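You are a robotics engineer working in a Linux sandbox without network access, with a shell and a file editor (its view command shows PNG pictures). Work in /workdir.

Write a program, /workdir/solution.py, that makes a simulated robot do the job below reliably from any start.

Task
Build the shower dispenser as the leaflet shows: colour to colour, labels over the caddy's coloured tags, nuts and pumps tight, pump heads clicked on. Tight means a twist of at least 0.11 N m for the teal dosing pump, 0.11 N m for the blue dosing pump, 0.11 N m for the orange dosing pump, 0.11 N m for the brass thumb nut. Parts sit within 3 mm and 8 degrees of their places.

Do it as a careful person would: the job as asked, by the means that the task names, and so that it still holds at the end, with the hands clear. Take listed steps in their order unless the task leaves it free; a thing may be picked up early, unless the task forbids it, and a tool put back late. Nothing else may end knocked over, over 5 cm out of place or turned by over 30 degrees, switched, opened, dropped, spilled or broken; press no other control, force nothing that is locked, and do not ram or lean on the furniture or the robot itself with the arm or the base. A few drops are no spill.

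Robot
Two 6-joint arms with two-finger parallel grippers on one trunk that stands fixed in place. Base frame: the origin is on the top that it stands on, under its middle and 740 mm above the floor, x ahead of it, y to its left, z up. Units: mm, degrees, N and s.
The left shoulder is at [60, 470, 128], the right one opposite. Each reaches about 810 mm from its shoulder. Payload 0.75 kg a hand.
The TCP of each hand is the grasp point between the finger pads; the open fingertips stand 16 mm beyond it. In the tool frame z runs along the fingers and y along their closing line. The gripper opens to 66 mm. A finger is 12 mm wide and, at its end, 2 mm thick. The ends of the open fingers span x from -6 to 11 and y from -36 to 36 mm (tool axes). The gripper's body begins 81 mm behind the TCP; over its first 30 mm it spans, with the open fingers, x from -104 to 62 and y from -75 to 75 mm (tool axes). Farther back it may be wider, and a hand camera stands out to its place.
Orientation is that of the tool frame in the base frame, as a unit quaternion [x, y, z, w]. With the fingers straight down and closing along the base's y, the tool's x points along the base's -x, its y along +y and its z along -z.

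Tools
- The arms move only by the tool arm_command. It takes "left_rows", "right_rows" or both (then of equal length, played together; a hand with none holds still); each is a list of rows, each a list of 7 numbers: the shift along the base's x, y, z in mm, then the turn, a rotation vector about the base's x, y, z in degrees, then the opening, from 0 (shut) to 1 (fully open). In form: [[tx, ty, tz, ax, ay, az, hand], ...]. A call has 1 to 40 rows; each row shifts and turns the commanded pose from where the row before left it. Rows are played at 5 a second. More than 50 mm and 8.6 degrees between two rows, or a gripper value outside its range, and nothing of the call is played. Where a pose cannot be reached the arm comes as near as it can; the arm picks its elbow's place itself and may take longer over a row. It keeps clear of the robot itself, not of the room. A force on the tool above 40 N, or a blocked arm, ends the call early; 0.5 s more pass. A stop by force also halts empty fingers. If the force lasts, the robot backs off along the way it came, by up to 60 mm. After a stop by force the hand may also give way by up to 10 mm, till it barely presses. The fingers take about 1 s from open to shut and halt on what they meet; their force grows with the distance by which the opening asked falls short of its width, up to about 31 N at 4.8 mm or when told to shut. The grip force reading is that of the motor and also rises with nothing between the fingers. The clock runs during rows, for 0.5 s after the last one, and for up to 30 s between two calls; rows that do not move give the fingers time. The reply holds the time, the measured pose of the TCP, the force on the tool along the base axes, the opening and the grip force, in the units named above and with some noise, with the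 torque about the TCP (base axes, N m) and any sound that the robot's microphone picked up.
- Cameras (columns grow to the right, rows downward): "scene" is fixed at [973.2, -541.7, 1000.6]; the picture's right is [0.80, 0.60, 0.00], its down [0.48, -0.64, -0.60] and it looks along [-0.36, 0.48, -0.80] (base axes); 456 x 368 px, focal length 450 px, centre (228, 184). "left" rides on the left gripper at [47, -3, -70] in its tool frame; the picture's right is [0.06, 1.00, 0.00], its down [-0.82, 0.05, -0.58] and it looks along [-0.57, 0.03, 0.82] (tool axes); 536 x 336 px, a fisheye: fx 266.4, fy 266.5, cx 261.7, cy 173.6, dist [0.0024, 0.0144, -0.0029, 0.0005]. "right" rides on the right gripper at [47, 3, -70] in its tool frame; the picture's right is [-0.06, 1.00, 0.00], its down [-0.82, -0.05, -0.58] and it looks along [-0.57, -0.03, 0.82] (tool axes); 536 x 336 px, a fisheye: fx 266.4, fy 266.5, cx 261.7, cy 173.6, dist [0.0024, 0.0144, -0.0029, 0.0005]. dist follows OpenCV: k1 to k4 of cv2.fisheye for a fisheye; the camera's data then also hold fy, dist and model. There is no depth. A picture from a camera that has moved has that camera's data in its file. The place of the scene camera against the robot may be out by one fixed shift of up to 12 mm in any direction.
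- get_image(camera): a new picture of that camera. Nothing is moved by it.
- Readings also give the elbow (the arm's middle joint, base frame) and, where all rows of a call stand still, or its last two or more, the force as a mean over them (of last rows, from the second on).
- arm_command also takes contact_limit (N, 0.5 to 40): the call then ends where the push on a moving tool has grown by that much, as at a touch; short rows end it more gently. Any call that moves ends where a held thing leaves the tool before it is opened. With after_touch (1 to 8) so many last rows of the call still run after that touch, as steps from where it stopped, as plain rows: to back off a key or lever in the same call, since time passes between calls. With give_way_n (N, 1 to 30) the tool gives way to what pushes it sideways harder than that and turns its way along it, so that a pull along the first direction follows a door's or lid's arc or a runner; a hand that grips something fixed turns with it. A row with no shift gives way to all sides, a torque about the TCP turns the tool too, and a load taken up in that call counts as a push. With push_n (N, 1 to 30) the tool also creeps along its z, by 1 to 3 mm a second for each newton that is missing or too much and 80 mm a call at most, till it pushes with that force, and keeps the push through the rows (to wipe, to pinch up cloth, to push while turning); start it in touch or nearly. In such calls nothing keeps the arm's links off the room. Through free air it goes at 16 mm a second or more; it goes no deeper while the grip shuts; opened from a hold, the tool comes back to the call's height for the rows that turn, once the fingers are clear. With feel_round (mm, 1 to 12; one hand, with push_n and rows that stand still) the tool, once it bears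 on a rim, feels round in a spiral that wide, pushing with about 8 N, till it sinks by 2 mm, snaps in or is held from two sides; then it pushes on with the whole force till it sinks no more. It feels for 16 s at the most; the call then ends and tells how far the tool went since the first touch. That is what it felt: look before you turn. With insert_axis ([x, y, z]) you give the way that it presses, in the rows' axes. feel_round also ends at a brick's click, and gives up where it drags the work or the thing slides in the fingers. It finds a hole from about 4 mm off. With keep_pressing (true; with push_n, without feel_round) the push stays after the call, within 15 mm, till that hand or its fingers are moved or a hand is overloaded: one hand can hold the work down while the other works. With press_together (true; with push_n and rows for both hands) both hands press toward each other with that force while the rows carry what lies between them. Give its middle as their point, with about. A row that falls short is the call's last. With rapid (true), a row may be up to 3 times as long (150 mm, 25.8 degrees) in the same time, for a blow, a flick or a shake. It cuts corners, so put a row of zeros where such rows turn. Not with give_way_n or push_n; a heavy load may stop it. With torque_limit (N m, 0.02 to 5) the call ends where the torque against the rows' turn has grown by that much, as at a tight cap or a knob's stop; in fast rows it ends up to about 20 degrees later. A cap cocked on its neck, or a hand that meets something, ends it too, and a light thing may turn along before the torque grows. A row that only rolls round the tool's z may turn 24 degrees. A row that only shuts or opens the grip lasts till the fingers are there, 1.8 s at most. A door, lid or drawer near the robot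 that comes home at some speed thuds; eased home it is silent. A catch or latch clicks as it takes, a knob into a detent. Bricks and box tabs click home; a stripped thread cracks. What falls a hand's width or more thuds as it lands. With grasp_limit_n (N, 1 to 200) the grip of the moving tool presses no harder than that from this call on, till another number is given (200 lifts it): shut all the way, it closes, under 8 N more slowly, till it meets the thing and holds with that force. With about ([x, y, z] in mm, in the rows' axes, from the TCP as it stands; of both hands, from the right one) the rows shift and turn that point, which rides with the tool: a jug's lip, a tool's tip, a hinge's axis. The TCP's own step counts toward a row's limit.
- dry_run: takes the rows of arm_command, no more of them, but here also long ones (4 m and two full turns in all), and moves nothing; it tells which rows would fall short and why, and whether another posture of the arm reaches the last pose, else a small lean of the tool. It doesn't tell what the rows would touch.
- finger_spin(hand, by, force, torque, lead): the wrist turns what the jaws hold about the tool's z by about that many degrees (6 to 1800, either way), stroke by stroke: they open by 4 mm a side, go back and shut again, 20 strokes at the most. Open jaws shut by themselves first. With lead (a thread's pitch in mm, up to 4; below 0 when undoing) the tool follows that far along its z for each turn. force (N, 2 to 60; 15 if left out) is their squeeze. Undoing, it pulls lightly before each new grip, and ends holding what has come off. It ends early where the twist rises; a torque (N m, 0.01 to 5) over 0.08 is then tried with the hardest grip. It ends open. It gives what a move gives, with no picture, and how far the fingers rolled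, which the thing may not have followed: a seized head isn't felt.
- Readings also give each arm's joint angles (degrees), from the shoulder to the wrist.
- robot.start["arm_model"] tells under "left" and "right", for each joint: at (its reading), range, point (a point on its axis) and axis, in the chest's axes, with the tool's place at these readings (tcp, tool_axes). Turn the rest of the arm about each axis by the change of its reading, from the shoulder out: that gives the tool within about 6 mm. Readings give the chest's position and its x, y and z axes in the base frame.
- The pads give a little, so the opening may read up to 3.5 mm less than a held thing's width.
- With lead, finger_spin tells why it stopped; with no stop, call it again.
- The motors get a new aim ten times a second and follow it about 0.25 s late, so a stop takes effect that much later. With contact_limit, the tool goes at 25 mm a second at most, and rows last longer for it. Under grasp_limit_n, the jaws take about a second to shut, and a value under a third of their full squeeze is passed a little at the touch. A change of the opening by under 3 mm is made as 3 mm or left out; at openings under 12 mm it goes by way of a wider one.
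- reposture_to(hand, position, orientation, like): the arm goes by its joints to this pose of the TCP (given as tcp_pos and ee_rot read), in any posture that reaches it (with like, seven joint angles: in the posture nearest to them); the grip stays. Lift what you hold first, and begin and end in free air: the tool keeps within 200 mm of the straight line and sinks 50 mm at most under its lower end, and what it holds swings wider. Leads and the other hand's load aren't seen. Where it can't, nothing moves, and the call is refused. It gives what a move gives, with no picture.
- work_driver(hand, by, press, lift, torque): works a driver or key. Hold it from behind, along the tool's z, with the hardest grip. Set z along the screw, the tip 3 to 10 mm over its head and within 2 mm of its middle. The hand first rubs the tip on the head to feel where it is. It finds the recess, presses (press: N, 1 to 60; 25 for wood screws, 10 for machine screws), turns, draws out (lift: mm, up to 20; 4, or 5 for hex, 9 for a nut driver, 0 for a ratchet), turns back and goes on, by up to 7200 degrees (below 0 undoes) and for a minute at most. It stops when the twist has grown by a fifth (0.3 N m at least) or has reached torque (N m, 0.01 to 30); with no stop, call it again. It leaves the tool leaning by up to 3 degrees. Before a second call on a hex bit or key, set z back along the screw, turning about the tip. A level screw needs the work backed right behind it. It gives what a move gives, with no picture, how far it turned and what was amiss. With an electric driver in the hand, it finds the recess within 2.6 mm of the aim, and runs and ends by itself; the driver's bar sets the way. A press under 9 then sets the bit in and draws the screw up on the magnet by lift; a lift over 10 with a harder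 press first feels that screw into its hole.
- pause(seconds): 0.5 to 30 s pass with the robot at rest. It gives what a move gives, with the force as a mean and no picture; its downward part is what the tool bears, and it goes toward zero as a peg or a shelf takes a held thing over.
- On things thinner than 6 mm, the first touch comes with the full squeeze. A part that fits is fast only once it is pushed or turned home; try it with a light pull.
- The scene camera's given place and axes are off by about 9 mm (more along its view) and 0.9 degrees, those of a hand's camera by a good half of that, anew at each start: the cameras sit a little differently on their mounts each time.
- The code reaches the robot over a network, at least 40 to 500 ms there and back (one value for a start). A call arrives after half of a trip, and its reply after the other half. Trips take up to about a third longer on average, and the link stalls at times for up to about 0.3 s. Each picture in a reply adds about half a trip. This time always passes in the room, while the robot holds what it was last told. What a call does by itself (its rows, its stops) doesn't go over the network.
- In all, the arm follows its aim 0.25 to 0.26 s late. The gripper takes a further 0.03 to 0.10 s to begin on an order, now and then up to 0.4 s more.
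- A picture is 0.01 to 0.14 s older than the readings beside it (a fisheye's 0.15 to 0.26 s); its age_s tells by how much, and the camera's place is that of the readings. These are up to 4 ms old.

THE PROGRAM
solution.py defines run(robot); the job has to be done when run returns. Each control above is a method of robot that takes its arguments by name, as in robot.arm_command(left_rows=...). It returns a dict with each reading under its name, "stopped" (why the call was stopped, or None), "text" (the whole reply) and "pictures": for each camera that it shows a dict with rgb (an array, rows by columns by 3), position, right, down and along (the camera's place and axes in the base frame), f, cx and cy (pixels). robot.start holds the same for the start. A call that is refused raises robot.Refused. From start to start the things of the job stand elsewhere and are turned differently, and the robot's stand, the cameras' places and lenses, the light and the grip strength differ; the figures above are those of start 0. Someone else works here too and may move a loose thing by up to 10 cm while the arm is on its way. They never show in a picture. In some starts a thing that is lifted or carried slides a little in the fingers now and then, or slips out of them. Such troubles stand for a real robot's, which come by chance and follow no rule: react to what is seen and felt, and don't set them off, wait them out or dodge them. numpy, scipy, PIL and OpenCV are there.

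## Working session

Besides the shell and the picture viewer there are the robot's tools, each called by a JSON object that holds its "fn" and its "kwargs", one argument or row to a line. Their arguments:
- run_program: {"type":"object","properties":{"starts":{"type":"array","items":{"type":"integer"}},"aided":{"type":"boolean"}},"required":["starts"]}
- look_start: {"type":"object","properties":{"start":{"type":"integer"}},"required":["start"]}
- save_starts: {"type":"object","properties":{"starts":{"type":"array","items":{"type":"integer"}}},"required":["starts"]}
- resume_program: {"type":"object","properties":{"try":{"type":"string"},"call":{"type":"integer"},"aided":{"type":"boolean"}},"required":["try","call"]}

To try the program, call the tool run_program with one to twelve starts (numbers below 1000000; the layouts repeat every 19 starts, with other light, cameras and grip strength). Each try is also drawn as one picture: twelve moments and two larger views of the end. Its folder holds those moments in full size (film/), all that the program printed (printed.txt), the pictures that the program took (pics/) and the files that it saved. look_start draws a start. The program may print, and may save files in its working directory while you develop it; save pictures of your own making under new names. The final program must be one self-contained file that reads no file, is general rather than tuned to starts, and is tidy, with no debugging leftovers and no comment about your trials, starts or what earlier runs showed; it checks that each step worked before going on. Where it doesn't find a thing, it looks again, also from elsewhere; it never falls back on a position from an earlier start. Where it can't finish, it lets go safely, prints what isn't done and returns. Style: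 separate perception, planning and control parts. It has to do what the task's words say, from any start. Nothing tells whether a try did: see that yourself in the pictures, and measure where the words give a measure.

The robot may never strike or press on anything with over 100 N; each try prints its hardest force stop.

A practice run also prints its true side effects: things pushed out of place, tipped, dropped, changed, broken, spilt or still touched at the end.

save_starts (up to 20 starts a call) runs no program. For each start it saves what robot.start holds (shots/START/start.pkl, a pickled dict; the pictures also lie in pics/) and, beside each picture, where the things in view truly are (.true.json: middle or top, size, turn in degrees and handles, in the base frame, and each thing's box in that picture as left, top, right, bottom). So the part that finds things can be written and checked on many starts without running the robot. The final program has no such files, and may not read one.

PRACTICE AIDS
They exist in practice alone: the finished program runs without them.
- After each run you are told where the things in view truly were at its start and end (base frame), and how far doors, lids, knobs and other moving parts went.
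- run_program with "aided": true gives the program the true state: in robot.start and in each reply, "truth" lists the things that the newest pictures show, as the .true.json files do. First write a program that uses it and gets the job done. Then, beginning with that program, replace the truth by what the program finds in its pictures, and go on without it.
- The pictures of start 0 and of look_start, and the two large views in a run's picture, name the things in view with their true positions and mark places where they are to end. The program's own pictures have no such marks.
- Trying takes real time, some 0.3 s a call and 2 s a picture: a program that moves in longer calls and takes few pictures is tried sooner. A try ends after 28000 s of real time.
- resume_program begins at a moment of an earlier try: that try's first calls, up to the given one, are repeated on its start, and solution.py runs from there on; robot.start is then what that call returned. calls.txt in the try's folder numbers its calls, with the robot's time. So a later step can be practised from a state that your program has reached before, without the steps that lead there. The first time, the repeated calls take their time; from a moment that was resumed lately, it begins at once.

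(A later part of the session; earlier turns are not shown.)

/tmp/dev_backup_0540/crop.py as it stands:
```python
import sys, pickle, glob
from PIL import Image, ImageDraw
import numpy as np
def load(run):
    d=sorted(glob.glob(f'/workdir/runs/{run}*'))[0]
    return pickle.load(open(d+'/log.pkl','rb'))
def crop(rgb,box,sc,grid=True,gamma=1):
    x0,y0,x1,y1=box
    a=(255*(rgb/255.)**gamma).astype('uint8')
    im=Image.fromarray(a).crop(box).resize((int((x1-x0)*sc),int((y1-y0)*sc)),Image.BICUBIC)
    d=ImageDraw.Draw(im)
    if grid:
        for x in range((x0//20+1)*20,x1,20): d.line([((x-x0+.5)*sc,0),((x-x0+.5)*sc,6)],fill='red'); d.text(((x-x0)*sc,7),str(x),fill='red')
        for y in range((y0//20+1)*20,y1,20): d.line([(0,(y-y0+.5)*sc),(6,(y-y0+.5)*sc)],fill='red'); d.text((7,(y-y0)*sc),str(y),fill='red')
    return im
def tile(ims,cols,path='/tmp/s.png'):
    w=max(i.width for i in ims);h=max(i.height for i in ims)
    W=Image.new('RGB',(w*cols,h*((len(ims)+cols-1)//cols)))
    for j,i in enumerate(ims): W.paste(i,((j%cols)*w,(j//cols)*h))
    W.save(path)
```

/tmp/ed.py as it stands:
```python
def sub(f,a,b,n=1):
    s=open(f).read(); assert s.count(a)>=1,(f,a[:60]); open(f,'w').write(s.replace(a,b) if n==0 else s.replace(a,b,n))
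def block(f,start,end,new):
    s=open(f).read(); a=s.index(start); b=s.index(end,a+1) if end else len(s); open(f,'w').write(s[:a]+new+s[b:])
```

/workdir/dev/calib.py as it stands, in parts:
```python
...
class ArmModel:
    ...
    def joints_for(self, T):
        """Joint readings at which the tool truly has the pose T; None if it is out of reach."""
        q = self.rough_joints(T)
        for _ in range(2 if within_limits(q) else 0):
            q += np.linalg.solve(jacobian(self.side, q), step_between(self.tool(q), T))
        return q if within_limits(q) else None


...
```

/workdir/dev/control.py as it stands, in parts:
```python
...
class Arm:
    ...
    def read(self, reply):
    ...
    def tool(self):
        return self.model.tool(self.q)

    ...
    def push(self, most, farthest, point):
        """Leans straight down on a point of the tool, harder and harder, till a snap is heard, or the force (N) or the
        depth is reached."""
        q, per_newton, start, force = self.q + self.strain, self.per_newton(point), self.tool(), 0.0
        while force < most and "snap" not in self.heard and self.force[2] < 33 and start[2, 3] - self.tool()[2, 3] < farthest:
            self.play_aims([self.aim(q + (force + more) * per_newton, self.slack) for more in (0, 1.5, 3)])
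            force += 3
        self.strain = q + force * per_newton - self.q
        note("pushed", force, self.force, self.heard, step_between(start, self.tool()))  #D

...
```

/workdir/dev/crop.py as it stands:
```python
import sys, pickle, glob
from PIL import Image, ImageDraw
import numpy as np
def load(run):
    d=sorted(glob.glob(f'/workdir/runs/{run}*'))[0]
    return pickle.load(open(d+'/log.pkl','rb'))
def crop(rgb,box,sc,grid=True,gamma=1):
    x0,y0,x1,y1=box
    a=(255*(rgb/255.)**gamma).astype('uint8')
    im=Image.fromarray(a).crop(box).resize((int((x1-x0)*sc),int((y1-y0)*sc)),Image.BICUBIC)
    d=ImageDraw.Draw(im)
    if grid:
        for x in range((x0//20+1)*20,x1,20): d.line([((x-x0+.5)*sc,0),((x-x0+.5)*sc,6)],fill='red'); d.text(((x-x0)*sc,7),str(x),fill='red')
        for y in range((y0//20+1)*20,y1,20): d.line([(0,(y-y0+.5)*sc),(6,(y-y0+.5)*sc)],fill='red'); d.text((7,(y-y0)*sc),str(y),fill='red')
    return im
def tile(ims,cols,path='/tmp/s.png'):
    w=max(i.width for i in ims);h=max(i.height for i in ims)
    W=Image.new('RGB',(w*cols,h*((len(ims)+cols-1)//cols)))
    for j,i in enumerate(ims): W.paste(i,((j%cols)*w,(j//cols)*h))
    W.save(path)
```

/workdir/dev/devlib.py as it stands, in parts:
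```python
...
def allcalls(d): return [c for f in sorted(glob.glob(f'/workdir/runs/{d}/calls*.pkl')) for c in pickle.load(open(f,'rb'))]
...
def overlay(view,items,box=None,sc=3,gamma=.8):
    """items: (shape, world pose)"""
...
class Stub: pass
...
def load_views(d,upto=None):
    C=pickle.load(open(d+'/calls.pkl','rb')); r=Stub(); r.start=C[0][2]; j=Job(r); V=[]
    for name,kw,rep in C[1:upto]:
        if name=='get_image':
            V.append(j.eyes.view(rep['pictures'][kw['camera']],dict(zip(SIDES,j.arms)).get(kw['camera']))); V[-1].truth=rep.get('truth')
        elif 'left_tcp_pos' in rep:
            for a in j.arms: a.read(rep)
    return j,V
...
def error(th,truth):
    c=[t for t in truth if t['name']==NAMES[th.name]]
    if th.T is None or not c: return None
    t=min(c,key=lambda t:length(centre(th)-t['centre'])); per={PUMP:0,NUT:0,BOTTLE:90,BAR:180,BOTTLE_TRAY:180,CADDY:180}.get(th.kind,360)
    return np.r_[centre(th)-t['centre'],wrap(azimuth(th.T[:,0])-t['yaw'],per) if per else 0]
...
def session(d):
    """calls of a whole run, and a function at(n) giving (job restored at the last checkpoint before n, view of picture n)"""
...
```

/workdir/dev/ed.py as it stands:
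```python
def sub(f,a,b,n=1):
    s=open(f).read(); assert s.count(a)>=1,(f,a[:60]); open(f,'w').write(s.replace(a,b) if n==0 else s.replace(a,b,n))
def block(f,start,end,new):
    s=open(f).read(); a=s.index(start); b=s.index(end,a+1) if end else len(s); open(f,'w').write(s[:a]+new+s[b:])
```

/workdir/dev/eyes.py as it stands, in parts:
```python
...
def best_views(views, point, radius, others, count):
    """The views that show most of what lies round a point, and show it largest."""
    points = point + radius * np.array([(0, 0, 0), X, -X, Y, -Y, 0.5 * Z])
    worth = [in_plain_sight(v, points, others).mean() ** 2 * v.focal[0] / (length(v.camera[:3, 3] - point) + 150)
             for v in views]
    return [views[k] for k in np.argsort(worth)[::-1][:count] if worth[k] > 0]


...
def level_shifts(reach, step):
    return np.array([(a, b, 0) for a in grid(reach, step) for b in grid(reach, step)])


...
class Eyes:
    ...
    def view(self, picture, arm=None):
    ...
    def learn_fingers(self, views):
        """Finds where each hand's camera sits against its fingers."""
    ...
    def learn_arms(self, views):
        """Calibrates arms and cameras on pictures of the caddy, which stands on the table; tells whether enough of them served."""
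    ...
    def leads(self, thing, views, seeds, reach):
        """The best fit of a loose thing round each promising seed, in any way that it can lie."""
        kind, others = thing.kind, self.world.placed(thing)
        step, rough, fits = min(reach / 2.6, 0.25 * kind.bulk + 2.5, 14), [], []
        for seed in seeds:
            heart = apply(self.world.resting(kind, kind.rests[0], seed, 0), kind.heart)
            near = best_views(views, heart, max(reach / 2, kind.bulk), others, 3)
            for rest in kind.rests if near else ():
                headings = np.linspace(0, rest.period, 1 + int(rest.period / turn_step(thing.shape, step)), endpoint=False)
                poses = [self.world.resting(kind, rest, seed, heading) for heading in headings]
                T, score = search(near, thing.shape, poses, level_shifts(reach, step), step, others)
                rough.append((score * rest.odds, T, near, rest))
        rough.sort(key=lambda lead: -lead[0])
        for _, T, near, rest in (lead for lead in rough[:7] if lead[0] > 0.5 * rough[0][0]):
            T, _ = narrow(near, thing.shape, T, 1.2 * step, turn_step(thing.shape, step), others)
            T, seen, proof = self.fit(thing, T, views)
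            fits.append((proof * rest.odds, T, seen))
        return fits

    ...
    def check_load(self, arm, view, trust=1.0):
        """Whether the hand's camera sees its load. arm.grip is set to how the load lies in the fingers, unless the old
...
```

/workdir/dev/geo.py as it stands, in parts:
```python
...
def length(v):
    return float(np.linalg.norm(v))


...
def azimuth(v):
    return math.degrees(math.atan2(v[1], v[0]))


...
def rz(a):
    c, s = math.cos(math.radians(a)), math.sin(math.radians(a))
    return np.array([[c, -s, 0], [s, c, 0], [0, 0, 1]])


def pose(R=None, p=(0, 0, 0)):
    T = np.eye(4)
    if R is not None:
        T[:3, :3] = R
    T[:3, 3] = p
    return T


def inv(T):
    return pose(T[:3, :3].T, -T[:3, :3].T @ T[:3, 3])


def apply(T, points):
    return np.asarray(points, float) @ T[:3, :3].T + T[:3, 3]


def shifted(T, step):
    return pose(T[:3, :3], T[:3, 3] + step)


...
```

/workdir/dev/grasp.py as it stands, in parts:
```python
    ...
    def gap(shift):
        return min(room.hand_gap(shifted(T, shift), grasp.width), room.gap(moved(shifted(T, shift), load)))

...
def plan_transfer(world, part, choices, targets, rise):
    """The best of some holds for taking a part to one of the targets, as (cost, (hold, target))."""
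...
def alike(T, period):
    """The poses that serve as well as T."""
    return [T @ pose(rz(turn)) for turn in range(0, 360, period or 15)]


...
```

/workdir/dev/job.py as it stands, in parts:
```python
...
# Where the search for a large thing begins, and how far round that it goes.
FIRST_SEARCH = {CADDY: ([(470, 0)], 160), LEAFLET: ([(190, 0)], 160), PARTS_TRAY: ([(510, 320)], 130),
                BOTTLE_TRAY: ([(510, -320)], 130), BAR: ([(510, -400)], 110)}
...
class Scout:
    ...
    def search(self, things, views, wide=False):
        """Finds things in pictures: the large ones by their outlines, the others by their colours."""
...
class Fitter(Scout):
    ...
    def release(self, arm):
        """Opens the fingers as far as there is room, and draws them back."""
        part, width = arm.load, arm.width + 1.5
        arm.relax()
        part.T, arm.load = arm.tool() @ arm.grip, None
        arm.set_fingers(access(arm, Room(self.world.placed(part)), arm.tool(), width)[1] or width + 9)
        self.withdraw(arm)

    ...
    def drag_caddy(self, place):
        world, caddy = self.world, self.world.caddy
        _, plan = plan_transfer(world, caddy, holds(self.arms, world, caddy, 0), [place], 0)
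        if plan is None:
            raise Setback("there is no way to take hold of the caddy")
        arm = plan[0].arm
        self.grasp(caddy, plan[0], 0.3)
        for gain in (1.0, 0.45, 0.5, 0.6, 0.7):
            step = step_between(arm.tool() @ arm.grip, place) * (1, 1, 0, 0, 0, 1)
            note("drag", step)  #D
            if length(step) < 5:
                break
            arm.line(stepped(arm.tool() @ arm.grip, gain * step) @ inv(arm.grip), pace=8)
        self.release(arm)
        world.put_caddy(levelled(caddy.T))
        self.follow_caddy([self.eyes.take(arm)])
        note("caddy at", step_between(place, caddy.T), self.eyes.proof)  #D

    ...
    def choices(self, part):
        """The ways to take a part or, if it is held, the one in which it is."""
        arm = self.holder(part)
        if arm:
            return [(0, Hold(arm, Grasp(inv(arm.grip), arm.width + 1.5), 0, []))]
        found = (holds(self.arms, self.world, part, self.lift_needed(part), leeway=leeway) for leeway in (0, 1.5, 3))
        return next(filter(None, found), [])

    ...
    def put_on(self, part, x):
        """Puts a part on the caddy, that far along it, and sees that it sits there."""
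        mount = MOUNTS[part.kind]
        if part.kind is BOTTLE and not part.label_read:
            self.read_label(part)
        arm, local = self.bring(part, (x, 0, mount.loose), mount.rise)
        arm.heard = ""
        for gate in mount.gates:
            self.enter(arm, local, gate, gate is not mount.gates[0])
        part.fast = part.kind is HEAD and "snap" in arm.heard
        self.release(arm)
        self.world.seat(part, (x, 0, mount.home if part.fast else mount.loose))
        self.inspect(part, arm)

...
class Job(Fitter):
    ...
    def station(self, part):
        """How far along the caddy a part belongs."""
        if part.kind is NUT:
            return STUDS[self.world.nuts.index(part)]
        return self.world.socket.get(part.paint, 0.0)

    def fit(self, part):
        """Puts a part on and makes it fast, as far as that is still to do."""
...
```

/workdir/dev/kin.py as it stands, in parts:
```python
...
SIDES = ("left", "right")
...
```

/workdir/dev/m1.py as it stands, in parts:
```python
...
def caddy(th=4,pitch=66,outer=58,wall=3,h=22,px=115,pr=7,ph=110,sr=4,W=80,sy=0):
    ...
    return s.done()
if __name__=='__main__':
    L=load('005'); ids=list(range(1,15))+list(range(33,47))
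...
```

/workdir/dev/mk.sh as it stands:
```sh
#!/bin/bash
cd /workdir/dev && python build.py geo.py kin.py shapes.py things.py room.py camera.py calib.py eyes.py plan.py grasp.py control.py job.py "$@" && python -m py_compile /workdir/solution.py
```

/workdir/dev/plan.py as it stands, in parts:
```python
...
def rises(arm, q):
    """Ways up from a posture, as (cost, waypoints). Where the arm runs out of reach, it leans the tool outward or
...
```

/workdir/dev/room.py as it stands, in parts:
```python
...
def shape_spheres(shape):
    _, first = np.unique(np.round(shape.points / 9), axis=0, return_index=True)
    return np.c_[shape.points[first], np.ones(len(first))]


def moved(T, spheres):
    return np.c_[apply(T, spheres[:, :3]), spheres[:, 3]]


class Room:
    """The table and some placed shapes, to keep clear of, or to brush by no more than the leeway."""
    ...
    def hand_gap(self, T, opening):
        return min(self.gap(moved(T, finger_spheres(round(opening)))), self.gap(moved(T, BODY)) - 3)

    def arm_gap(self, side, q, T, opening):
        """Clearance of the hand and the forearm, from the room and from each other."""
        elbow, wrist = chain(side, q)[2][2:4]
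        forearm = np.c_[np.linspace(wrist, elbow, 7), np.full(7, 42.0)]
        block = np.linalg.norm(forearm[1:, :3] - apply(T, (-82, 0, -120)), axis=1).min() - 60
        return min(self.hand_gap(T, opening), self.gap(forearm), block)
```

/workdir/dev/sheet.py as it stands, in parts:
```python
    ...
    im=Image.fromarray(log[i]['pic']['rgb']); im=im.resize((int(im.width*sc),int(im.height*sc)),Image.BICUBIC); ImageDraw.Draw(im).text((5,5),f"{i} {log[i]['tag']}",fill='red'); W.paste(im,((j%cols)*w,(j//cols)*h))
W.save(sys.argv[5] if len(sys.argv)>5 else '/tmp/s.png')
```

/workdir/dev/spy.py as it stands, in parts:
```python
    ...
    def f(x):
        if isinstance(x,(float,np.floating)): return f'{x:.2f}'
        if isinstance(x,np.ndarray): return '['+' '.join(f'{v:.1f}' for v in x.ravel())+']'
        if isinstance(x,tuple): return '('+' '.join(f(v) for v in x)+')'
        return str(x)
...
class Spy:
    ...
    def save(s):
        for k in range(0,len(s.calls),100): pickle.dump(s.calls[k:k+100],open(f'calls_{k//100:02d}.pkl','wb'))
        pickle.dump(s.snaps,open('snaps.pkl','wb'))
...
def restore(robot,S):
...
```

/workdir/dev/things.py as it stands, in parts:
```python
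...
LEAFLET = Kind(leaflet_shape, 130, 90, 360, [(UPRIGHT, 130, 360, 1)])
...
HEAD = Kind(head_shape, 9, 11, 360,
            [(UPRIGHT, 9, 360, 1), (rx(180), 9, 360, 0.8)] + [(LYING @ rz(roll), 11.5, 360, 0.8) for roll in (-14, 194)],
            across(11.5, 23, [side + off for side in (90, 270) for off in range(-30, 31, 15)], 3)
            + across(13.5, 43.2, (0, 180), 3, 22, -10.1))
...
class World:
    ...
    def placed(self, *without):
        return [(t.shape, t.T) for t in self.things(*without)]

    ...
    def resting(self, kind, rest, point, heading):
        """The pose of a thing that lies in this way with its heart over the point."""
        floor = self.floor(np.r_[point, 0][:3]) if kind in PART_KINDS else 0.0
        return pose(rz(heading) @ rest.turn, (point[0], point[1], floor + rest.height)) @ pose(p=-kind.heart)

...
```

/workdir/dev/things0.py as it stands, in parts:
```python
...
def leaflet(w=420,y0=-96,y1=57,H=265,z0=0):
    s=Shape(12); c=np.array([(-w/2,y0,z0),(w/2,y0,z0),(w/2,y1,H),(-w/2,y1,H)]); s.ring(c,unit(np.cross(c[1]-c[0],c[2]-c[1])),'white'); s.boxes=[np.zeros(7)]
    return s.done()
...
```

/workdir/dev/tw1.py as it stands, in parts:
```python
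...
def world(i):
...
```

```bash
cd /workdir/dev && cat ts3.py; cat > t9.py <<'E'
from devlib import *
import sys
def survey_views(run):
    C=allcalls(run)[:120]
    cks=sorted(int(f.split('_')[-1][:-4]) for f in glob.glob(f'/workdir/runs/{run}/ck_*'))
    r=Stub(); r.start=C[0][2]
    j=spy.restore(r,pickle.load(open(f'/workdir/runs/{run}/ck_{cks[0]}.pkl','rb'))); V=[]
    for n,(name,kw,rep) in enumerate(C[:46]):
        if name=='get_image': V.append(j.eyes.view(rep['pictures'][kw['camera']],dict(zip(SIDES,j.arms)).get(kw['camera'])))
        elif 'left_tcp_pos' in rep:
            for a in j.arms: a.read(rep)
    return j,V,C
if __name__=='__main__':
    j,V,C=survey_views(sys.argv[1]); w=j.world
    t=[t for t in C[0][2]['truth'] if 'leaflet' in t['name']][0]
    T=pose(rz(t['yaw']),(*t['centre'][:2],0))
    for th in w.trays+w.parts: th.T=None
    others=w.placed(w.leaflet)
    print([V.index(v) for v in best_views(V,np.array([190,0,130.]),90,others,3)], [V.index(v) for v in best_views(V,apply(T,LEAFLET.heart),90,others,5)])
    T2,seen,proof=j.eyes.fit(w.leaflet,T,V); print(T2[:3,3],azimuth(T2[:,0]),proof,[(V.index(s.view),round(s.quality,2),s.count) for s in seen])
    for k,v in enumerate(V): print(k,np.round(search([v],w.leaflet.shape,[T2],np.zeros((1,3)),1.5,others)[1],2),np.round(search([v],w.leaflet.shape,[T2],np.zeros((1,3)),14,others)[1],2),end=' | ')
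    print([(round(p,2),T[:3,3],azimuth(T[:,0])) for p,T,s in j.eyes.leads(w.leaflet,V,[(190,0)],160)])
    tile([overlay(v,[(w.leaflet.shape,T2)],None,0.7) for v in V],4).save('/tmp/s.png')
E
python t9.py 030_start9
```

```text
from devlib import *
import sys
for d in sys.argv[1:]:
    C,at=session(d); n=min(int(f.split('_')[-1][:-4]) for f in glob.glob(f'/workdir/runs/{d}/ck_*')); rb=Stub(); rb.start=C[0][2]
    j=spy.restore(rb,pickle.load(open(f'/workdir/runs/{d}/ck_{n}.pkl','rb'))); w=j.world
    V=[at(k,j)[1] for k,_ in pics(C,1,n)]; truth=C[0][2]['truth']+[t for v in V for t in v.truth or []]
    small=w.pumps+w.heads+w.nuts; j.eyes.find(small,V)
    print(d,' '.join(f"{t.name[0]}{t.name.split()[-1][0]}:{t.proof:.2f}/"+(f"{length(error(t,truth)[:3]):.0f}" if t.T is not None else '-') for t in small),end=' | ')
    h=w.heads[2]
    print('nut@head',max([f[0] for f in j.eyes.fits if f[3].kind is NUT and length(apply(f[1],NUT.heart)-h.heart())<12],default=0).__round__(2),'head@nut',[max([float(f[0]) for f in j.eyes.fits if f[3] is h and length(apply(f[1],HEAD.heart)-q.heart())<12],default=0).__round__(2) for q in w.nuts])
[0, 12, 4] [0, 7]
[182.   98.1  -0. ] 96.20967016906503 0.49971884092821883 [(0, np.float64(0.81), 114)]
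0 0.5 0.54 | 1 0.06 0.29 | 2 0.2 0.31 | 3 0.0 0.0 | 4 0.1 0.26 | 5 0.38 0.44 | 6 0.31 0.37 | 7 0.16 0.28 | 8 0.28 0.37 | 9 0.31 0.37 | 10 0.0 0.0 | 11 0.0 0.0 | 12 0.11 0.33 | 13 0.0 0.0 | 14 0.18 0.34 | 15 0.25 0.36 | 16 0.2 0.28 | 17 0.0 0.0 | 18 0.09 0.11 | 19 0.0 0.0 | [(np.float64(0.5), array([182.3,  97.1,  -0. ]), 96.19868798303405)]Traceback (most recent call last):
  File "/workdir/dev/t9.py", line 23, in <module>
    tile([overlay(v,[(w.leaflet.shape,T2)],None,0.7) for v in V],4).save('/tmp/s.png')
    ^^^^^^^^^^^^^^^^^^^^^^^^^^^^^^^^^^^^^^^^^^^^^^^^^^^^^^^^^^^^^^^^^^^^
AttributeError: 'NoneType' object has no attribute 'save'
```

View /tmp/s.png

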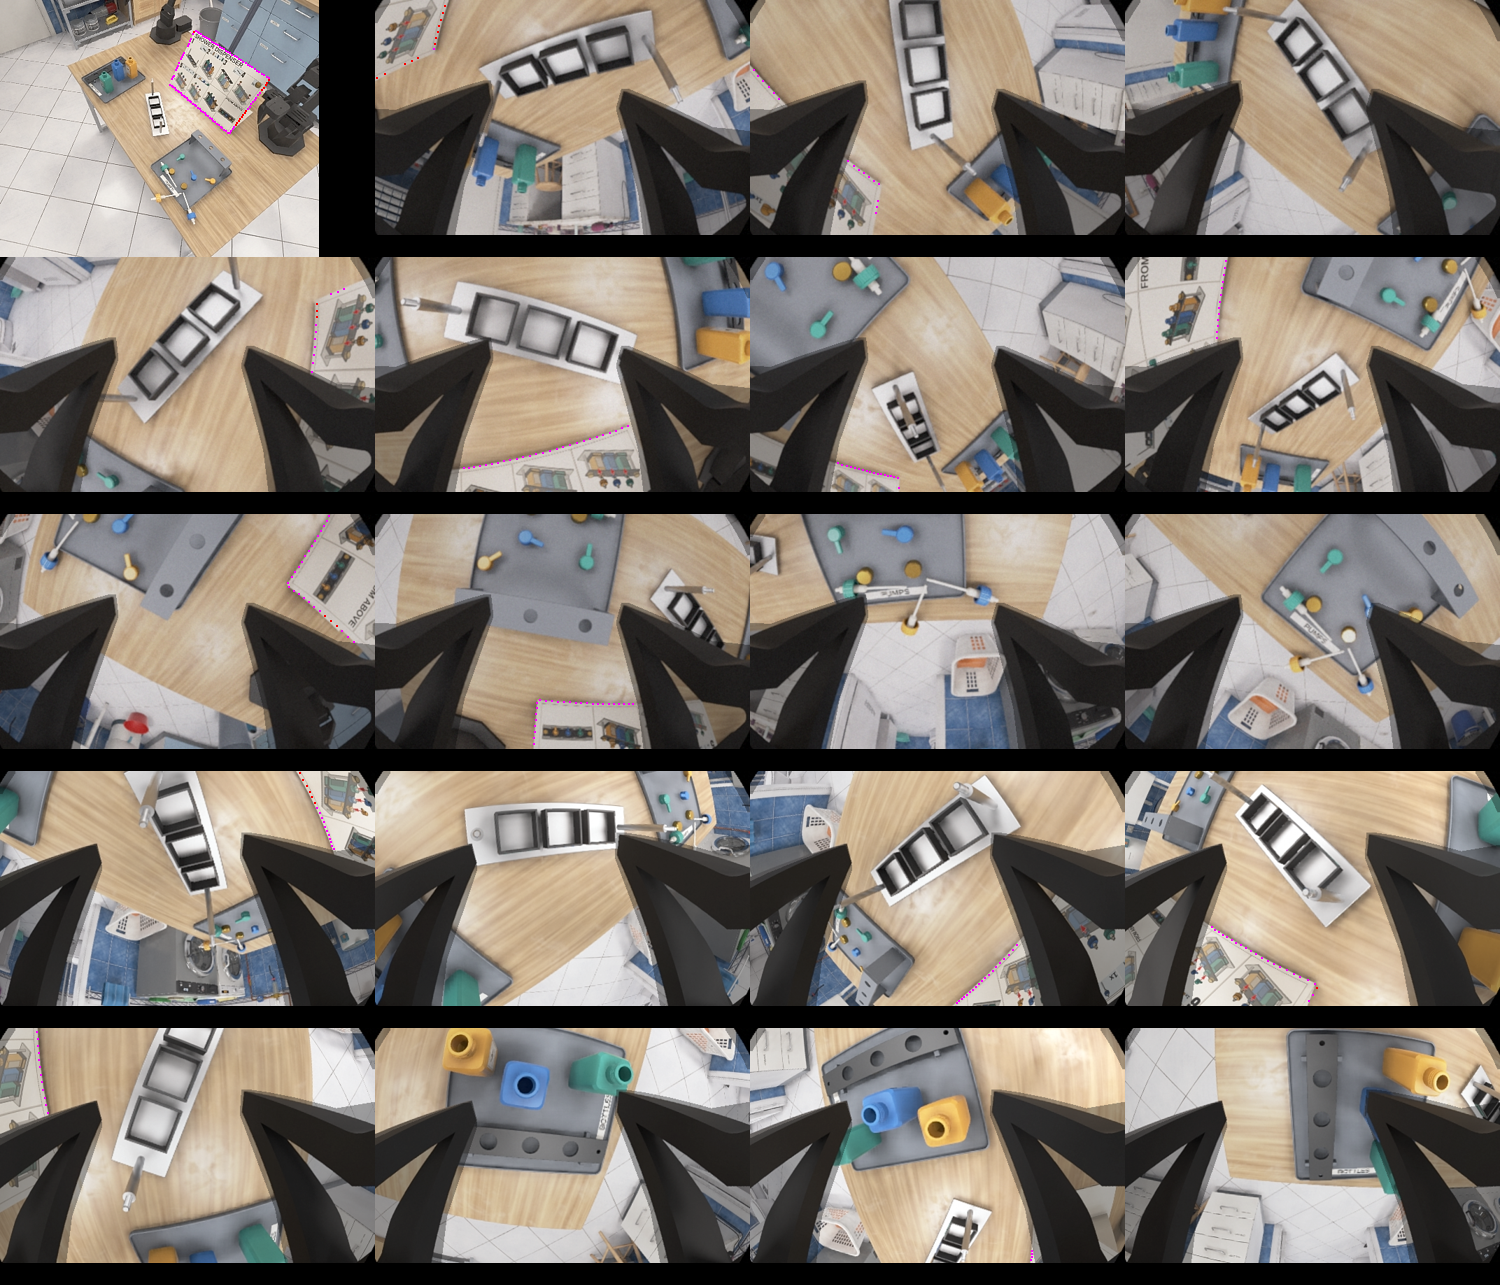

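```bash
cd /workdir/dev && cat >> devlib.py <<'E'

class End(Exception): pass
class Playback:
    """answers calls with the recorded replies"""
    class Refused(Exception): pass
    def __init__(s,C): s.C=C; s.n=0; s.start=C[0][2]
    def __getattr__(s,name):
        if name.startswith('__'): raise AttributeError(name)
        def call(**kw):
            s.n+=1
            if s.n>=len(s.C) or s.C[s.n][0]!=name: raise End(s.n)
            return s.C[s.n][2]
        return call
def first_survey(run):
    """job and views as they are in the survey just before the search for the rest"""
    C=pickle.load(open(f'/workdir/runs/{run}/calls_00.pkl','rb')); r=Stub(); r.start=C[0][2]; j=Job(r); V=[]
    for name,kw,rep in C[1:46]:
        if name=='get_image': V.append(j.eyes.view(rep['pictures'][kw['camera']],dict(zip(SIDES,j.arms)).get(kw['camera']))); V[-1].truth=rep.get('truth')
        elif 'left_tcp_pos' in rep:
            for a in j.arms: a.read(rep)
    j.search([j.world.caddy],V[:1]); j.eyes.learn_fingers(V); j.eyes.learn_arms(V)
    return j,V,(C[0][2].get('truth') or [])+[t for v in V for t in v.truth or []]
E
cat > t9.py <<'E'
from devlib import *
import sys
j,V,truth=first_survey(sys.argv[1]); w=j.world
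t=[t for t in truth if 'leaflet' in t['name']][0]
T=pose(rz(t['yaw']),(*t['centre'][:2],0))
others=w.placed(w.leaflet)
T2,seen,proof=j.eyes.fit(w.leaflet,T,V); print(T2[:3,3],azimuth(T2[:,0]),proof,[(V.index(s.view),round(s.quality,2),s.count) for s in seen])
print([(round(p,2),T[:3,3],azimuth(T[:,0])) for p,T,s in j.eyes.leads(w.leaflet,V,[(190,0)],160)])
print([(round(p,2),T[:3,3],azimuth(T[:,0])) for p,T,s in j.eyes.leads(w.leaflet,V,[(190,y) for y in (-100,0,100)],80)])
E
time python t9.py 030_start9; cat camera.py | sed -n 60,199p
```

```text
arms [7, 6]
[182.  98.  -0.] 96.24368352592758 0.48916192523536073 [(0, np.float64(0.82), 114)]
[(0.0, array([249.1,  27. ,   0. ]), -39.989781877956894)]
[(0.0, array([249.1,  27. ,   0. ]), -39.989781877956894), (np.float64(0.49), array([182.1,  97.8,  -0. ]), 96.27048177328925)]
    def blank(self, bodies):
        """Leaves out the lens's dark corners, and convex bodies given by their corners in the camera's frame."""
        mask = cv2.circle(np.zeros((self.height, self.width), np.uint8), tuple(self.centre.astype(int)), 298, 1, -1)
        for corners in bodies:
            points = np.linspace(corners, np.roll(corners, len(corners) // 2, 0), 5).reshape(-1, 3)
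            cv2.fillConvexPoly(mask, cv2.convexHull(np.round(self.project(points)).astype(np.int32)), 0)
        self.usable = cv2.erode(mask, np.ones((7, 7), np.uint8)) > 0

    def unblanked(self):
        view = copy.copy(self)
        view.usable = np.ones_like(self.usable)
        return view

    def sees(self, pixels):
        u, v = np.round(pixels[..., 0]).astype(int), np.round(pixels[..., 1]).astype(int)
        inside = (u >= 2) & (v >= 2) & (u < self.width - 2) & (v < self.height - 2)
        return inside & self.usable[v.clip(0, self.height - 1), u.clip(0, self.width - 1)]

    @functools.lru_cache(30)
    def painted(self, paint):
        return paintness(paint, cv2.GaussianBlur(self.rgb, (0, 0), 0.7)).astype(np.float32)

    @functools.lru_cache(40)
    def slopes(self, paint, blur):
        """Per pixel, the direction in which the paint fades (shorter where faint), and whether the pixel counts."""
        level = cv2.GaussianBlur(self.painted(paint), (0, 0), blur)
        across, down = cv2.Sobel(level, cv2.CV_32F, 1, 0, scale=-0.125), cv2.Sobel(level, cv2.CV_32F, 0, 1, scale=-0.125)
        counts = np.pad(self.usable[2:-2, 2:-2], 2).astype(np.float32)
        scale = counts / np.sqrt(across ** 2 + down ** 2 + (0.05 / blur) ** 2)
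        return cv2.merge([across * scale, down * scale, counts])


def visible_edges(view, shape, T, others=(), in_picture=True):
    """Index, pixel and outward pixel normal of the edge samples that show with the shape at T (camera frame).
    The others are (shape, pose) pairs, also in the camera's frame, that may stand in the way."""
    eye = inv(T)[:3, 3]
    to_eye = eye - shape.points
    first, second = (shape.first * to_eye).sum(1) > 0, (shape.second * to_eye).sum(1) > 0
    index = np.flatnonzero(np.where(shape.drawn, first, first != second))
    if in_picture:
        index = index[view.sees(view.project(apply(T, shape.points[index])))]
    index = index[~shape.hides(eye, shape.points[index])]
    for other, place in others:
        back = inv(place)
        index = index[~other.hides(back[:3, 3], apply(back @ T, shape.points[index]))]
    points = shape.points[index]
    pixels = view.project(apply(T, points))
    along = view.project(apply(T, points + 0.1 * shape.tangents[index])) - pixels
    normals = np.c_[along[:, 1], -along[:, 0]] / np.maximum(np.linalg.norm(along, axis=1, keepdims=True), 1e-9)
    out = shape.second[index] + shape.first[index] * ~shape.drawn[index, None]
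    outward = view.project(apply(T, points + 0.1 * out)) - pixels
    return index, pixels, normals * np.where((outward * normals).sum(1) < 0, -1, 1)[:, None]


def match_shifts(view, shape, T, shifts, step, others=(), most=90):
    """For the shape at T moved by each shift (camera frame): the summed agreement of its outline with the picture,
    and the number of samples that count."""
    index, _, normals = visible_edges(view, shape, T, others, in_picture=False)
    chosen = np.linspace(0, len(index) - 1, min(most, len(index))).astype(int)
    wanted = 0.5 * step * view.focal[0] / length(apply(T, shape.middle))
    blur = min((1.0, 1.5, 2.2, 3.3, 5.0, 7.5), key=lambda b: abs(math.log(b / wanted)))
    total, count = np.zeros(len(shifts)), np.zeros(len(shifts))
    for paint in set(shape.paints[index[chosen]]):
        part = chosen[shape.paints[index[chosen]] == paint]
        points = apply(T, shape.points[index[part]]).astype(np.float32) + shifts.astype(np.float32)[:, None]
        found = sample(view.slopes(paint, blur), view.project(points))
        agreement = found[..., 0] * normals[part, 0] + found[..., 1] * normals[part, 1]
        across = found[..., 0] * normals[part, 1] - found[..., 1] * normals[part, 0]
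        total += (agreement ** 2 - across ** 2 if paint == "metal" else agreement * np.abs(agreement)).sum(1)
        count += found[..., 2].sum(1)
    return total / max(len(chosen), 1), count / max(len(chosen), 1)


def edge_offsets(view, pixels, normals, paints, spread):
    """How far along each normal the picture shows the edge (pixels), and how far that is to be believed (0 to 1)."""
    steps = grid(math.ceil(2.5 * spread + 3), 0.5)
    line = pixels[:, None] + steps[:, None] * normals[:, None]
    sideways = normals[:, None, ::-1] * (1, -1)
    colour = sum(sample(view.rgb, line + k * sideways) for k in (-1, 0, 1)) / 3
    light = (colour / 255) ** 1.4
    rise = np.linalg.norm(light[:, 4:-2] - light[:, 2:-4], axis=2)
    clear = np.linalg.norm(np.log((colour[:, 6:] + 25) / (colour[:, :-6] + 25)), axis=2)
    for paint in set(paints) - {"metal"}:
        part = paints == paint
        level = paintness(paint, colour[part])
        clear[part] = np.minimum(clear[part], 2 * (level[:, :-6] - level[:, 6:]))
        if paint in HUES:
            level = colour[part] @ OPPONENTS[paint] if paint in OPPONENTS else level
            rise[part] = np.maximum(level[:, 2:-4] - level[:, 4:-2], 0)
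    before, here, after = rise[:, :-2], rise[:, 1:-1], rise[:, 2:]
    peak = (here > before) & (here >= after)
    places = steps[4:-4] + 0.25 * np.clip((before - after) / np.minimum(before - 2 * here + after, -1e-9), -2, 2)
    odds = peak * np.clip((clear[:, 1:-1] - 0.04) / 0.25, 0, 1.5) * np.exp(-0.5 * (places / spread) ** 2)
    odds *= np.sqrt(here / np.maximum(cv2.dilate(here, np.ones((1, 9))), 1e-9))
    rows, best = np.arange(len(odds)), odds.argmax(1)
    return places[rows, best], odds[rows, best] / (odds.sum(1) + 0.1)


class Sighting:
    """What one picture tells of a shape's pose in the camera's frame: a quadratic in a twist of the pose T."""

    def __init__(self, view, T, information, pull, quality, count):
        self.view, self.T, self.information, self.pull = view, T, information, pull
        self.quality, self.count = quality, count

    def equations(self, shift, turn):
        """Rows A and values b with A @ twist = b at unit noise, where the camera's place is doubtful by so much."""
        eye = inv(self.T)[:3, 3]
        swing = np.vstack([np.radians(np.cross(eye, np.eye(3))).T, np.eye(3)]) * turn
        doubt = np.diag([shift ** 2] * 3 + [0] * 3) + swing @ swing.T
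        soften = np.linalg.inv(np.eye(6) + self.information @ doubt)
        values, vectors = np.linalg.eigh(soften @ self.information)
        root = np.sqrt(np.maximum(values, 1e-9))
        return root[:, None] * vectors.T, vectors.T @ soften @ self.pull / root


def sight(view, shape, guess, sigma, spread=4.0, others=(), start=None):
    """Fits a shape to the edges of one picture. The pose (camera frame) is believed to lie within sigma, a twist in
    the shape's own frame, of the guess; the search begins at start, up to spread pixels off."""
    T = guess if start is None else start
    prior, swell = np.pad(precision(sigma), (0, 1)), 0.0
    prior[6, 6] = 1 / 0.3 ** 2
    for width in np.r_[np.geomspace(spread, 0.9, 3 + int(3 * math.log(spread))), 0.8, 0.8]:
        index, pixels, normals = visible_edges(view, shape, T, others)
        if len(index) < 8:
            return None
        offsets, belief = edge_offsets(view, pixels + swell * normals, normals, shape.paints[index], width)
        points = shape.points[index]
        moved = [view.project(apply(T @ twist(0.01 * e), points)) for e in np.eye(6)]
        A = np.array([((m - pixels) * normals).sum(1) / 0.01 for m in moved] + [np.ones(len(index))]).T
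        weights = belief / (0.4 * width) ** 2 / max(1.0, belief.sum() / 30)
        H, g = A.T @ (A * weights[:, None]), A.T @ (weights * offsets)
        x = np.linalg.solve(H + prior, g - prior @ np.r_[untwist(inv(guess) @ T), swell])
        last, last_swell, T, swell = T, swell, T @ twist(x[:6]), swell + x[6]
    share = H[:6, 6] / (H[6, 6] + prior[6, 6])
    quality = np.mean(np.minimum(belief / 0.7, 1) * (np.abs(offsets - A @ x) < 0.9))
    seen = Sighting(view, last, H[:6, :6] - np.outer(share, H[6, :6]),
                    g[:6] - share * (g[6] - prior[6, 6] * last_swell), quality, len(index))
    seen.fitted = T
    return seen
real	0m9.394s
user	0m9.463s
sys	0m0.108s
```

```bash
cd /workdir/dev && mkdir -p old/b0940 && cp *.py old/b0940/ && python - <<'E'
from ed import *
sub('eyes.py','''                poses = [self.world.resting(kind, rest, seed, heading) for heading in headings]
                T, score = search(near, thing.shape, poses, level_shifts(reach, step), step, others)
                rough.append((score * rest.odds, T, near, rest))
''','''                for sector in np.array_split(headings, 1 + kind.bulk // 30):
                    poses = [self.world.resting(kind, rest, seed, heading) for heading in sector]
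                    T, score = search(near, thing.shape, poses, level_shifts(reach, step), step, others)
                    rough.append((score * rest.odds, T, near, rest))
''')
sub('job.py','''        part.fast = part.kind is HEAD and "snap" in arm.heard
        self.release(arm)
''','''        self.release(arm)
        part.fast = part.kind is HEAD and "snap" in arm.heard
''')
sub('job.py','LEAFLET: ([(190, 0)], 160)','LEAFLET: ([(190, -80), (190, 80)], 100)')
sub('control.py','self.force[2] < 33','self.force[2] < 32')
E
cat > t9.py <<'E'
from devlib import *
import sys,builtins
builtins.note=lambda *a:None
for d in sys.argv[1:]:
    j,V,truth=first_survey(d); w=j.world; t0=time.time()
    big=[w.leaflet]+w.trays
    j.search(big,V)
    print(d,[(round(float(t.proof),2),None if error(t,truth) is None else round(length(error(t,truth)))) for t in [w.caddy]+big],round(time.time()-t0),flush=True)
E
nproc; ls ../runs | grep -E '^0(2[2-9]|30)' | while read d; do grep -q surveyed ../runs/$d/log.txt 2>/dev/null && echo $d; done > /tmp/list; xargs -P 4 -n 3 python t9.py < /tmp/list
```

```text
2
029_start24 [(0.45, 5), (0.55, 3), (0.44, 6), (0.46, 7)] 7
030_start13 [(0.48, 4), (0.49, 3), (0.57, 4), (0.48, 5)] 7
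029_start33 [(0.45, 2), (0.47, 4), (0.62, 2), (0.58, 4)] 8
029_start40 [(0.45, 6), (0.47, 8), (0.55, 8), (0.49, 5)] 7
029_start27 [(0.41, 3), (0.4, 5), (0.56, 2), (0.61, 3)] 7
030_start10 [(0.45, 3), (0.37, 2), (0.58, 2), (0.63, 3)] 6
029_start35 [(0.49, 10), (0.58, 11), (0.43, 10), (0.47, 9)] 8
030_start15 [(0.42, 6), (0.5, 4), (0.51, 4), (0.54, 9)] 7
029_start30 [(0.46, 6), (0.43, 7), (0.52, 6), (0.56, 9)] 9
029_start37 [(0.48, 7), (0.47, 6), (0.5, 9), (0.66, 6)] 8
030_start12 [(0.49, 6), (0.35, 4), (0.52, 6), (0.51, 7)] 8
030_start30 [(0.46, 6), (0.43, 7), (0.52, 6), (0.55, 9)] 8
030_start40 [(0.45, 6), (0.47, 8), (0.56, 7), (0.5, 5)] 3
030_start7 [(0.4, 4), (0.53, 4), (0.53, 3), (0.52, 5)] 3
030_start9 [(0.43, 2), (0.49, 3), (0.56, 1), (0.56, 3)] 3Traceback (most recent call last):
  File "/workdir/dev/t9.py", line 5, in <module>
    j,V,truth=first_survey(d); w=j.world; t0=time.time()
              ~~~~~~~~~~~~^^^
  File "/workdir/dev/devlib.py", line 86, in first_survey
    C=pickle.load(open(f'/workdir/runs/{run}/calls_00.pkl','rb')); r=Stub(); r.start=C[0][2]; j=Job(r); V=[]
                  ~~~~^^^^^^^^^^^^^^^^^^^^^^^^^^^^^^^^^^^^^^^^^^
FileNotFoundError: [Errno 2] No such file or directory: '/workdir/runs/027_start4/calls_00.pkl'
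Traceback (most recent call last):
  File "/workdir/dev/t9.py", line 5, in <module>
    j,V,truth=first_survey(d); w=j.world; t0=time.time()
              ~~~~~~~~~~~~^^^
  File "/workdir/dev/devlib.py", line 86, in first_survey
    C=pickle.load(open(f'/workdir/runs/{run}/calls_00.pkl','rb')); r=Stub(); r.start=C[0][2]; j=Job(r); V=[]
                  ~~~~^^^^^^^^^^^^^^^^^^^^^^^^^^^^^^^^^^^^^^^^^^
FileNotFoundError: [Errno 2] No such file or directory: '/workdir/runs/025_start6/calls_00.pkl'
Traceback (most recent call last):
  File "/workdir/dev/t9.py", line 5, in <module>
    j,V,truth=first_survey(d); w=j.world; t0=time.time()
              ~~~~~~~~~~~~^^^
  File "/workdir/dev/devlib.py", line 86, in first_survey
    C=pickle.load(open(f'/workdir/runs/{run}/calls_00.pkl','rb')); r=Stub(); r.start=C[0][2]; j=Job(r); V=[]
                  ~~~~^^^^^^^^^^^^^^^^^^^^^^^^^^^^^^^^^^^^^^^^^^
FileNotFoundError: [Errno 2] No such file or directory: '/workdir/runs/025_start1/calls_00.pkl'
```

```bash
cd /workdir/dev && grep -n "SETBACK" ../runs/030_start12/log.txt; n=$(grep -m1 "SETBACK no clear" ../runs/030_start12/log.txt | cut -d' ' -f1 | tr -d '#'); ./lg 030_start12 $((n-22)) $((n+60)) 200
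```

```text
168:#564 SETBACK no clear way for the left arm
169:#566 SETBACK no clear way for the left arm
171:#566 SETBACK no clear way for the left arm
172:#567 SETBACK no clear way for the left arm
#551 last 722.33 0.30
#556 inspect blue pump 1 True [-0.3 0.5 117.1] -0.00 0.62 || true [ -0.    0.  116.8] yaw 58 tilt 0 caddy [327.0, -37.0] 85.0
#556 CHECKPOINT blue pump t 1258.80 cpu 78
#556 plan orange pump 51 41.60 40.30 (left 32.40 [-0.9 0.0 -0.3]) (left 32.40 [304.5 367.8])
#559 seen orange pump left True [-1.0 0.8 1.2 -0.8 -1.3 -0.2] 0.32
#561 arrived [-1.1 0.2 -0.1 -0.2 0.1 -0.4]
#562 gripped [-1.6 -0.9 -0.9 -0.3 0.3 -0.3] 30.00 32.40
#564 load True [-2.0 -0.0 1.2 0.4 1.7 -0.8] (0.70 0.58) 30.00
#564 plan orange pump 1 13.46 inf (left 31.50 [-0.9 0.0 -0.4]) None
#564 SETBACK no clear way for the left arm
#566 SETBACK no clear way for the left arm
#566 plan orange pump 1 13.46 inf (left 31.50 [-0.9 0.0 -0.4]) None
#566 SETBACK no clear way for the left arm
#567 SETBACK no clear way for the left arm
#567 plan orange pump 1 1013.46 17.77 (left 31.50 [-0.9 0.0 -0.4]) (left 31.50 [300.0 351.0])
#570 set down [0.3 0.8 -0.5 -0.1 0.1 -0.2]
#573 lies [0.5 0.8 -0.4 0.2 -0.1 -0.1] 0.37
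#573 plan orange pump 157 17.60 inf (left 32.40 [-0.8 0.0 -0.6]) None
#575 seen orange pump left True [-0.0 0.8 0.2 -0.0 -0.2 0.0] 0.43
#577 arrived [-0.5 0.6 -0.5 -0.2 0.2 0.0]
#578 gripped [-0.8 0.8 -0.7 -0.2 0.3 -0.0] 29.80 32.40
#580 plan orange pump 1 9.60 inf (left 31.30 [-0.8 0.0 -0.6]) None
#584 lookout [-11.2 -16.6 0.0] True [0.6 0.4 0.4 0.3 -0.0 -0.1] 0.52
#588 below? [59.3] 78 [0.9 1.1] 2.80 || true [ 67.3  -0.1 181.8] yaw -29 tilt 1 caddy [327.0, -37.0] 85.0
#592 settled 1 [0.7 -0.2 -0.2 0.1 0.7 0.2] || true [ 66.3  -0.2 135.8] yaw -29 tilt 1 caddy [327.0, -37.0] 85.0
#595 below? [0.6] 3.50 [0.9 -0.5] 7.90 || true [ 65.3  -0.3 122.8] yaw -29 tilt 1 caddy [327.0, -37.0] 85.0
#600 inspect orange pump 1 True [67.3 0.0 124.5] 0.00 0.31 || true [ 66.2   0.8 122.8] yaw -29 tilt 0 caddy [327.0, -37.0] 85.0
```

```bash
cd /workdir/dev && cat > t12.py <<'E'
from devlib import *
import plan
C,at=session('030_start12')
j,v=at(564); w=j.world; arm=j.arms[0]; part=w.pumps[2]
j.eyes.check_load(arm,v)
print(arm.q,arm.tool()[:3,3],part.T[:3,3],part.T[:3,2])
seat=(j.station(part),0,123)
cost,pl=plan_transfer(w,part,j.choices(part),alike(w.caddy.T@pose(p=seat),0),110)
goal=arm.model.joints_for(shifted(pl[1],110*Z)@inv(arm.grip)); print(goal)
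room=Room(w.placed(part))
def m(q):
    T=arm.model.tool(q); return round(room.gap(moved(T@arm.grip,shape_spheres(part.shape))),1), round(room.hand_gap(T,arm.width),1), round(room.arm_gap(arm.side,q,T,arm.width),1), T[:3,3].round()
for q0 in (arm.q,goal):
    print('--',m(q0))
    for c,way in rises(arm,q0): print(c,way[-1],m(way[-1]))
a=rises(arm,arm.q)[4][1][-1]; b=rises(arm,goal)[2][1][-1]
for q in np.linspace(a,b,12): print(q,m(q))
E
python t12.py
```

```text
[ 25.  -15.2 147.1   9.   26.4  -9.9] [303.5 345.4  44.8] [314.1 338.9  39.3] [-0.9  0.5  0. ]
[ 40.    6.5 102.9  81.3  48.4  81.9]
-- (np.float64(22.2), 22.0, 22.0, array([303., 345.,  45.]))
0 [ 25.  -15.2 147.1   9.   26.4  -9.9] (np.float64(22.2), 22.0, 22.0, array([303., 345.,  45.]))
30 [ 25.  -20.  143.6   8.   34.4  -8.6] (np.float64(21.5), 22.0, 22.0, array([305., 345.,  76.]))
60 [ 25.  -23.7 139.9   7.4  41.8  -7.8] (np.float64(6.0), 22.0, 22.0, array([305., 345., 107.]))
120 [ 25.  -28.3 131.1   6.8  55.2  -6.9] (25.0, 22.0, 22.0, array([305., 345., 167.]))
180 [ 25.  -29.8 120.6   6.5  67.3  -6.2] (25.0, 22.0, 22.0, array([305., 345., 227.]))
240 [ 25.  -28.9 108.5   6.3  78.5  -5.7] (25.0, 22.0, 22.0, array([305., 345., 288.]))
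217 [ 25.  -28.2 147.1   9.   26.4  -9.9] (25.0, 22.0, 22.0, array([314., 340., 108.]))
316 [ 25.  -39.2 147.1   9.   26.4  -9.9] (25.0, 22.0, 22.0, array([313., 341., 163.]))
424 [ 25.  -51.2 147.1   9.   26.4  -9.9] (25.0, 22.0, 22.0, array([301., 347., 221.]))
-- (np.float64(15.8), 22.0, 22.0, array([335.,  39., 246.]))
0 [ 40.    6.5 102.9  81.3  48.4  81.9] (np.float64(15.8), 22.0, 22.0, array([335.,  39., 246.]))
30 [40.   5.1 98.2 76.8 49.9 89.3] (25.0, 22.0, 22.0, array([336.,  37., 279.]))
60 [40.   4.  93.8 72.8 51.7 95.8] (25.0, 22.0, 22.0, array([336.,  37., 309.]))
120 [ 40.1   3.5  82.9  65.8  56.5 108.3] (25.0, 22.0, 22.0, array([336.,  37., 370.]))
180 [ 40.1   5.6  68.6  60.   62.8 120.2] (25.0, 22.0, 22.0, array([336.,  37., 430.]))
240 [ 40.1  11.6  47.8  55.4  71.5 133. ] (25.0, 22.0, 22.0, array([336.,  37., 491.]))
217 [ 40.   -6.5 102.9  81.3  48.4  81.9] (25.0, 22.0, 22.0, array([305.,  64., 353.]))
316 [ 40.  -17.5 102.9  81.3  48.4  81.9] (25.0, 22.0, 22.0, array([267.,  98., 435.]))
424 [ 40.  -29.5 102.9  81.3  48.4  81.9] (25.0, 22.0, 22.0, array([212., 145., 511.]))
[ 25.  -29.8 120.6   6.5  67.3  -6.2] (25.0, 22.0, 22.0, array([305., 345., 227.]))
[ 26.4 -26.7 118.2  12.5  65.9   3.1] (25.0, 22.0, 22.0, array([309., 314., 232.]))
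[ 27.7 -23.7 115.7  18.5  64.4  12.4] (25.0, 22.0, 22.0, array([313., 283., 237.]))
[ 29.1 -20.6 113.3  24.6  63.   21.6] (25.0, 22.0, 22.0, array([316., 252., 243.]))
[ 30.5 -17.5 110.8  30.6  61.6  30.9] (25.0, 22.0, 22.0, array([319., 222., 251.]))
[ 31.8 -14.4 108.4  36.6  60.2  40.2] (25.0, 22.0, 22.0, array([321., 193., 259.]))
[ 33.2 -11.4 106.   42.6  58.8  49.5] (25.0, 22.0, 22.0, array([323., 164., 267.]))
[ 34.6  -8.3 103.5  48.7  57.4  58.7] (25.0, 22.0, 22.0, array([326., 137., 276.]))
[ 35.9  -5.2 101.1  54.7  56.   68. ] (25.0, 22.0, 22.0, array([328., 110., 285.]))
[37.3 -2.1 98.6 60.7 54.6 77.3] (25.0, 22.0, 22.0, array([330.,  85., 293.]))
[38.7  1.  96.2 66.7 53.2 86.6] (25.0, 22.0, 22.0, array([333.,  60., 302.]))
[40.   4.  93.8 72.8 51.7 95.8] (25.0, 22.0, 22.0, array([336.,  37., 309.]))
```

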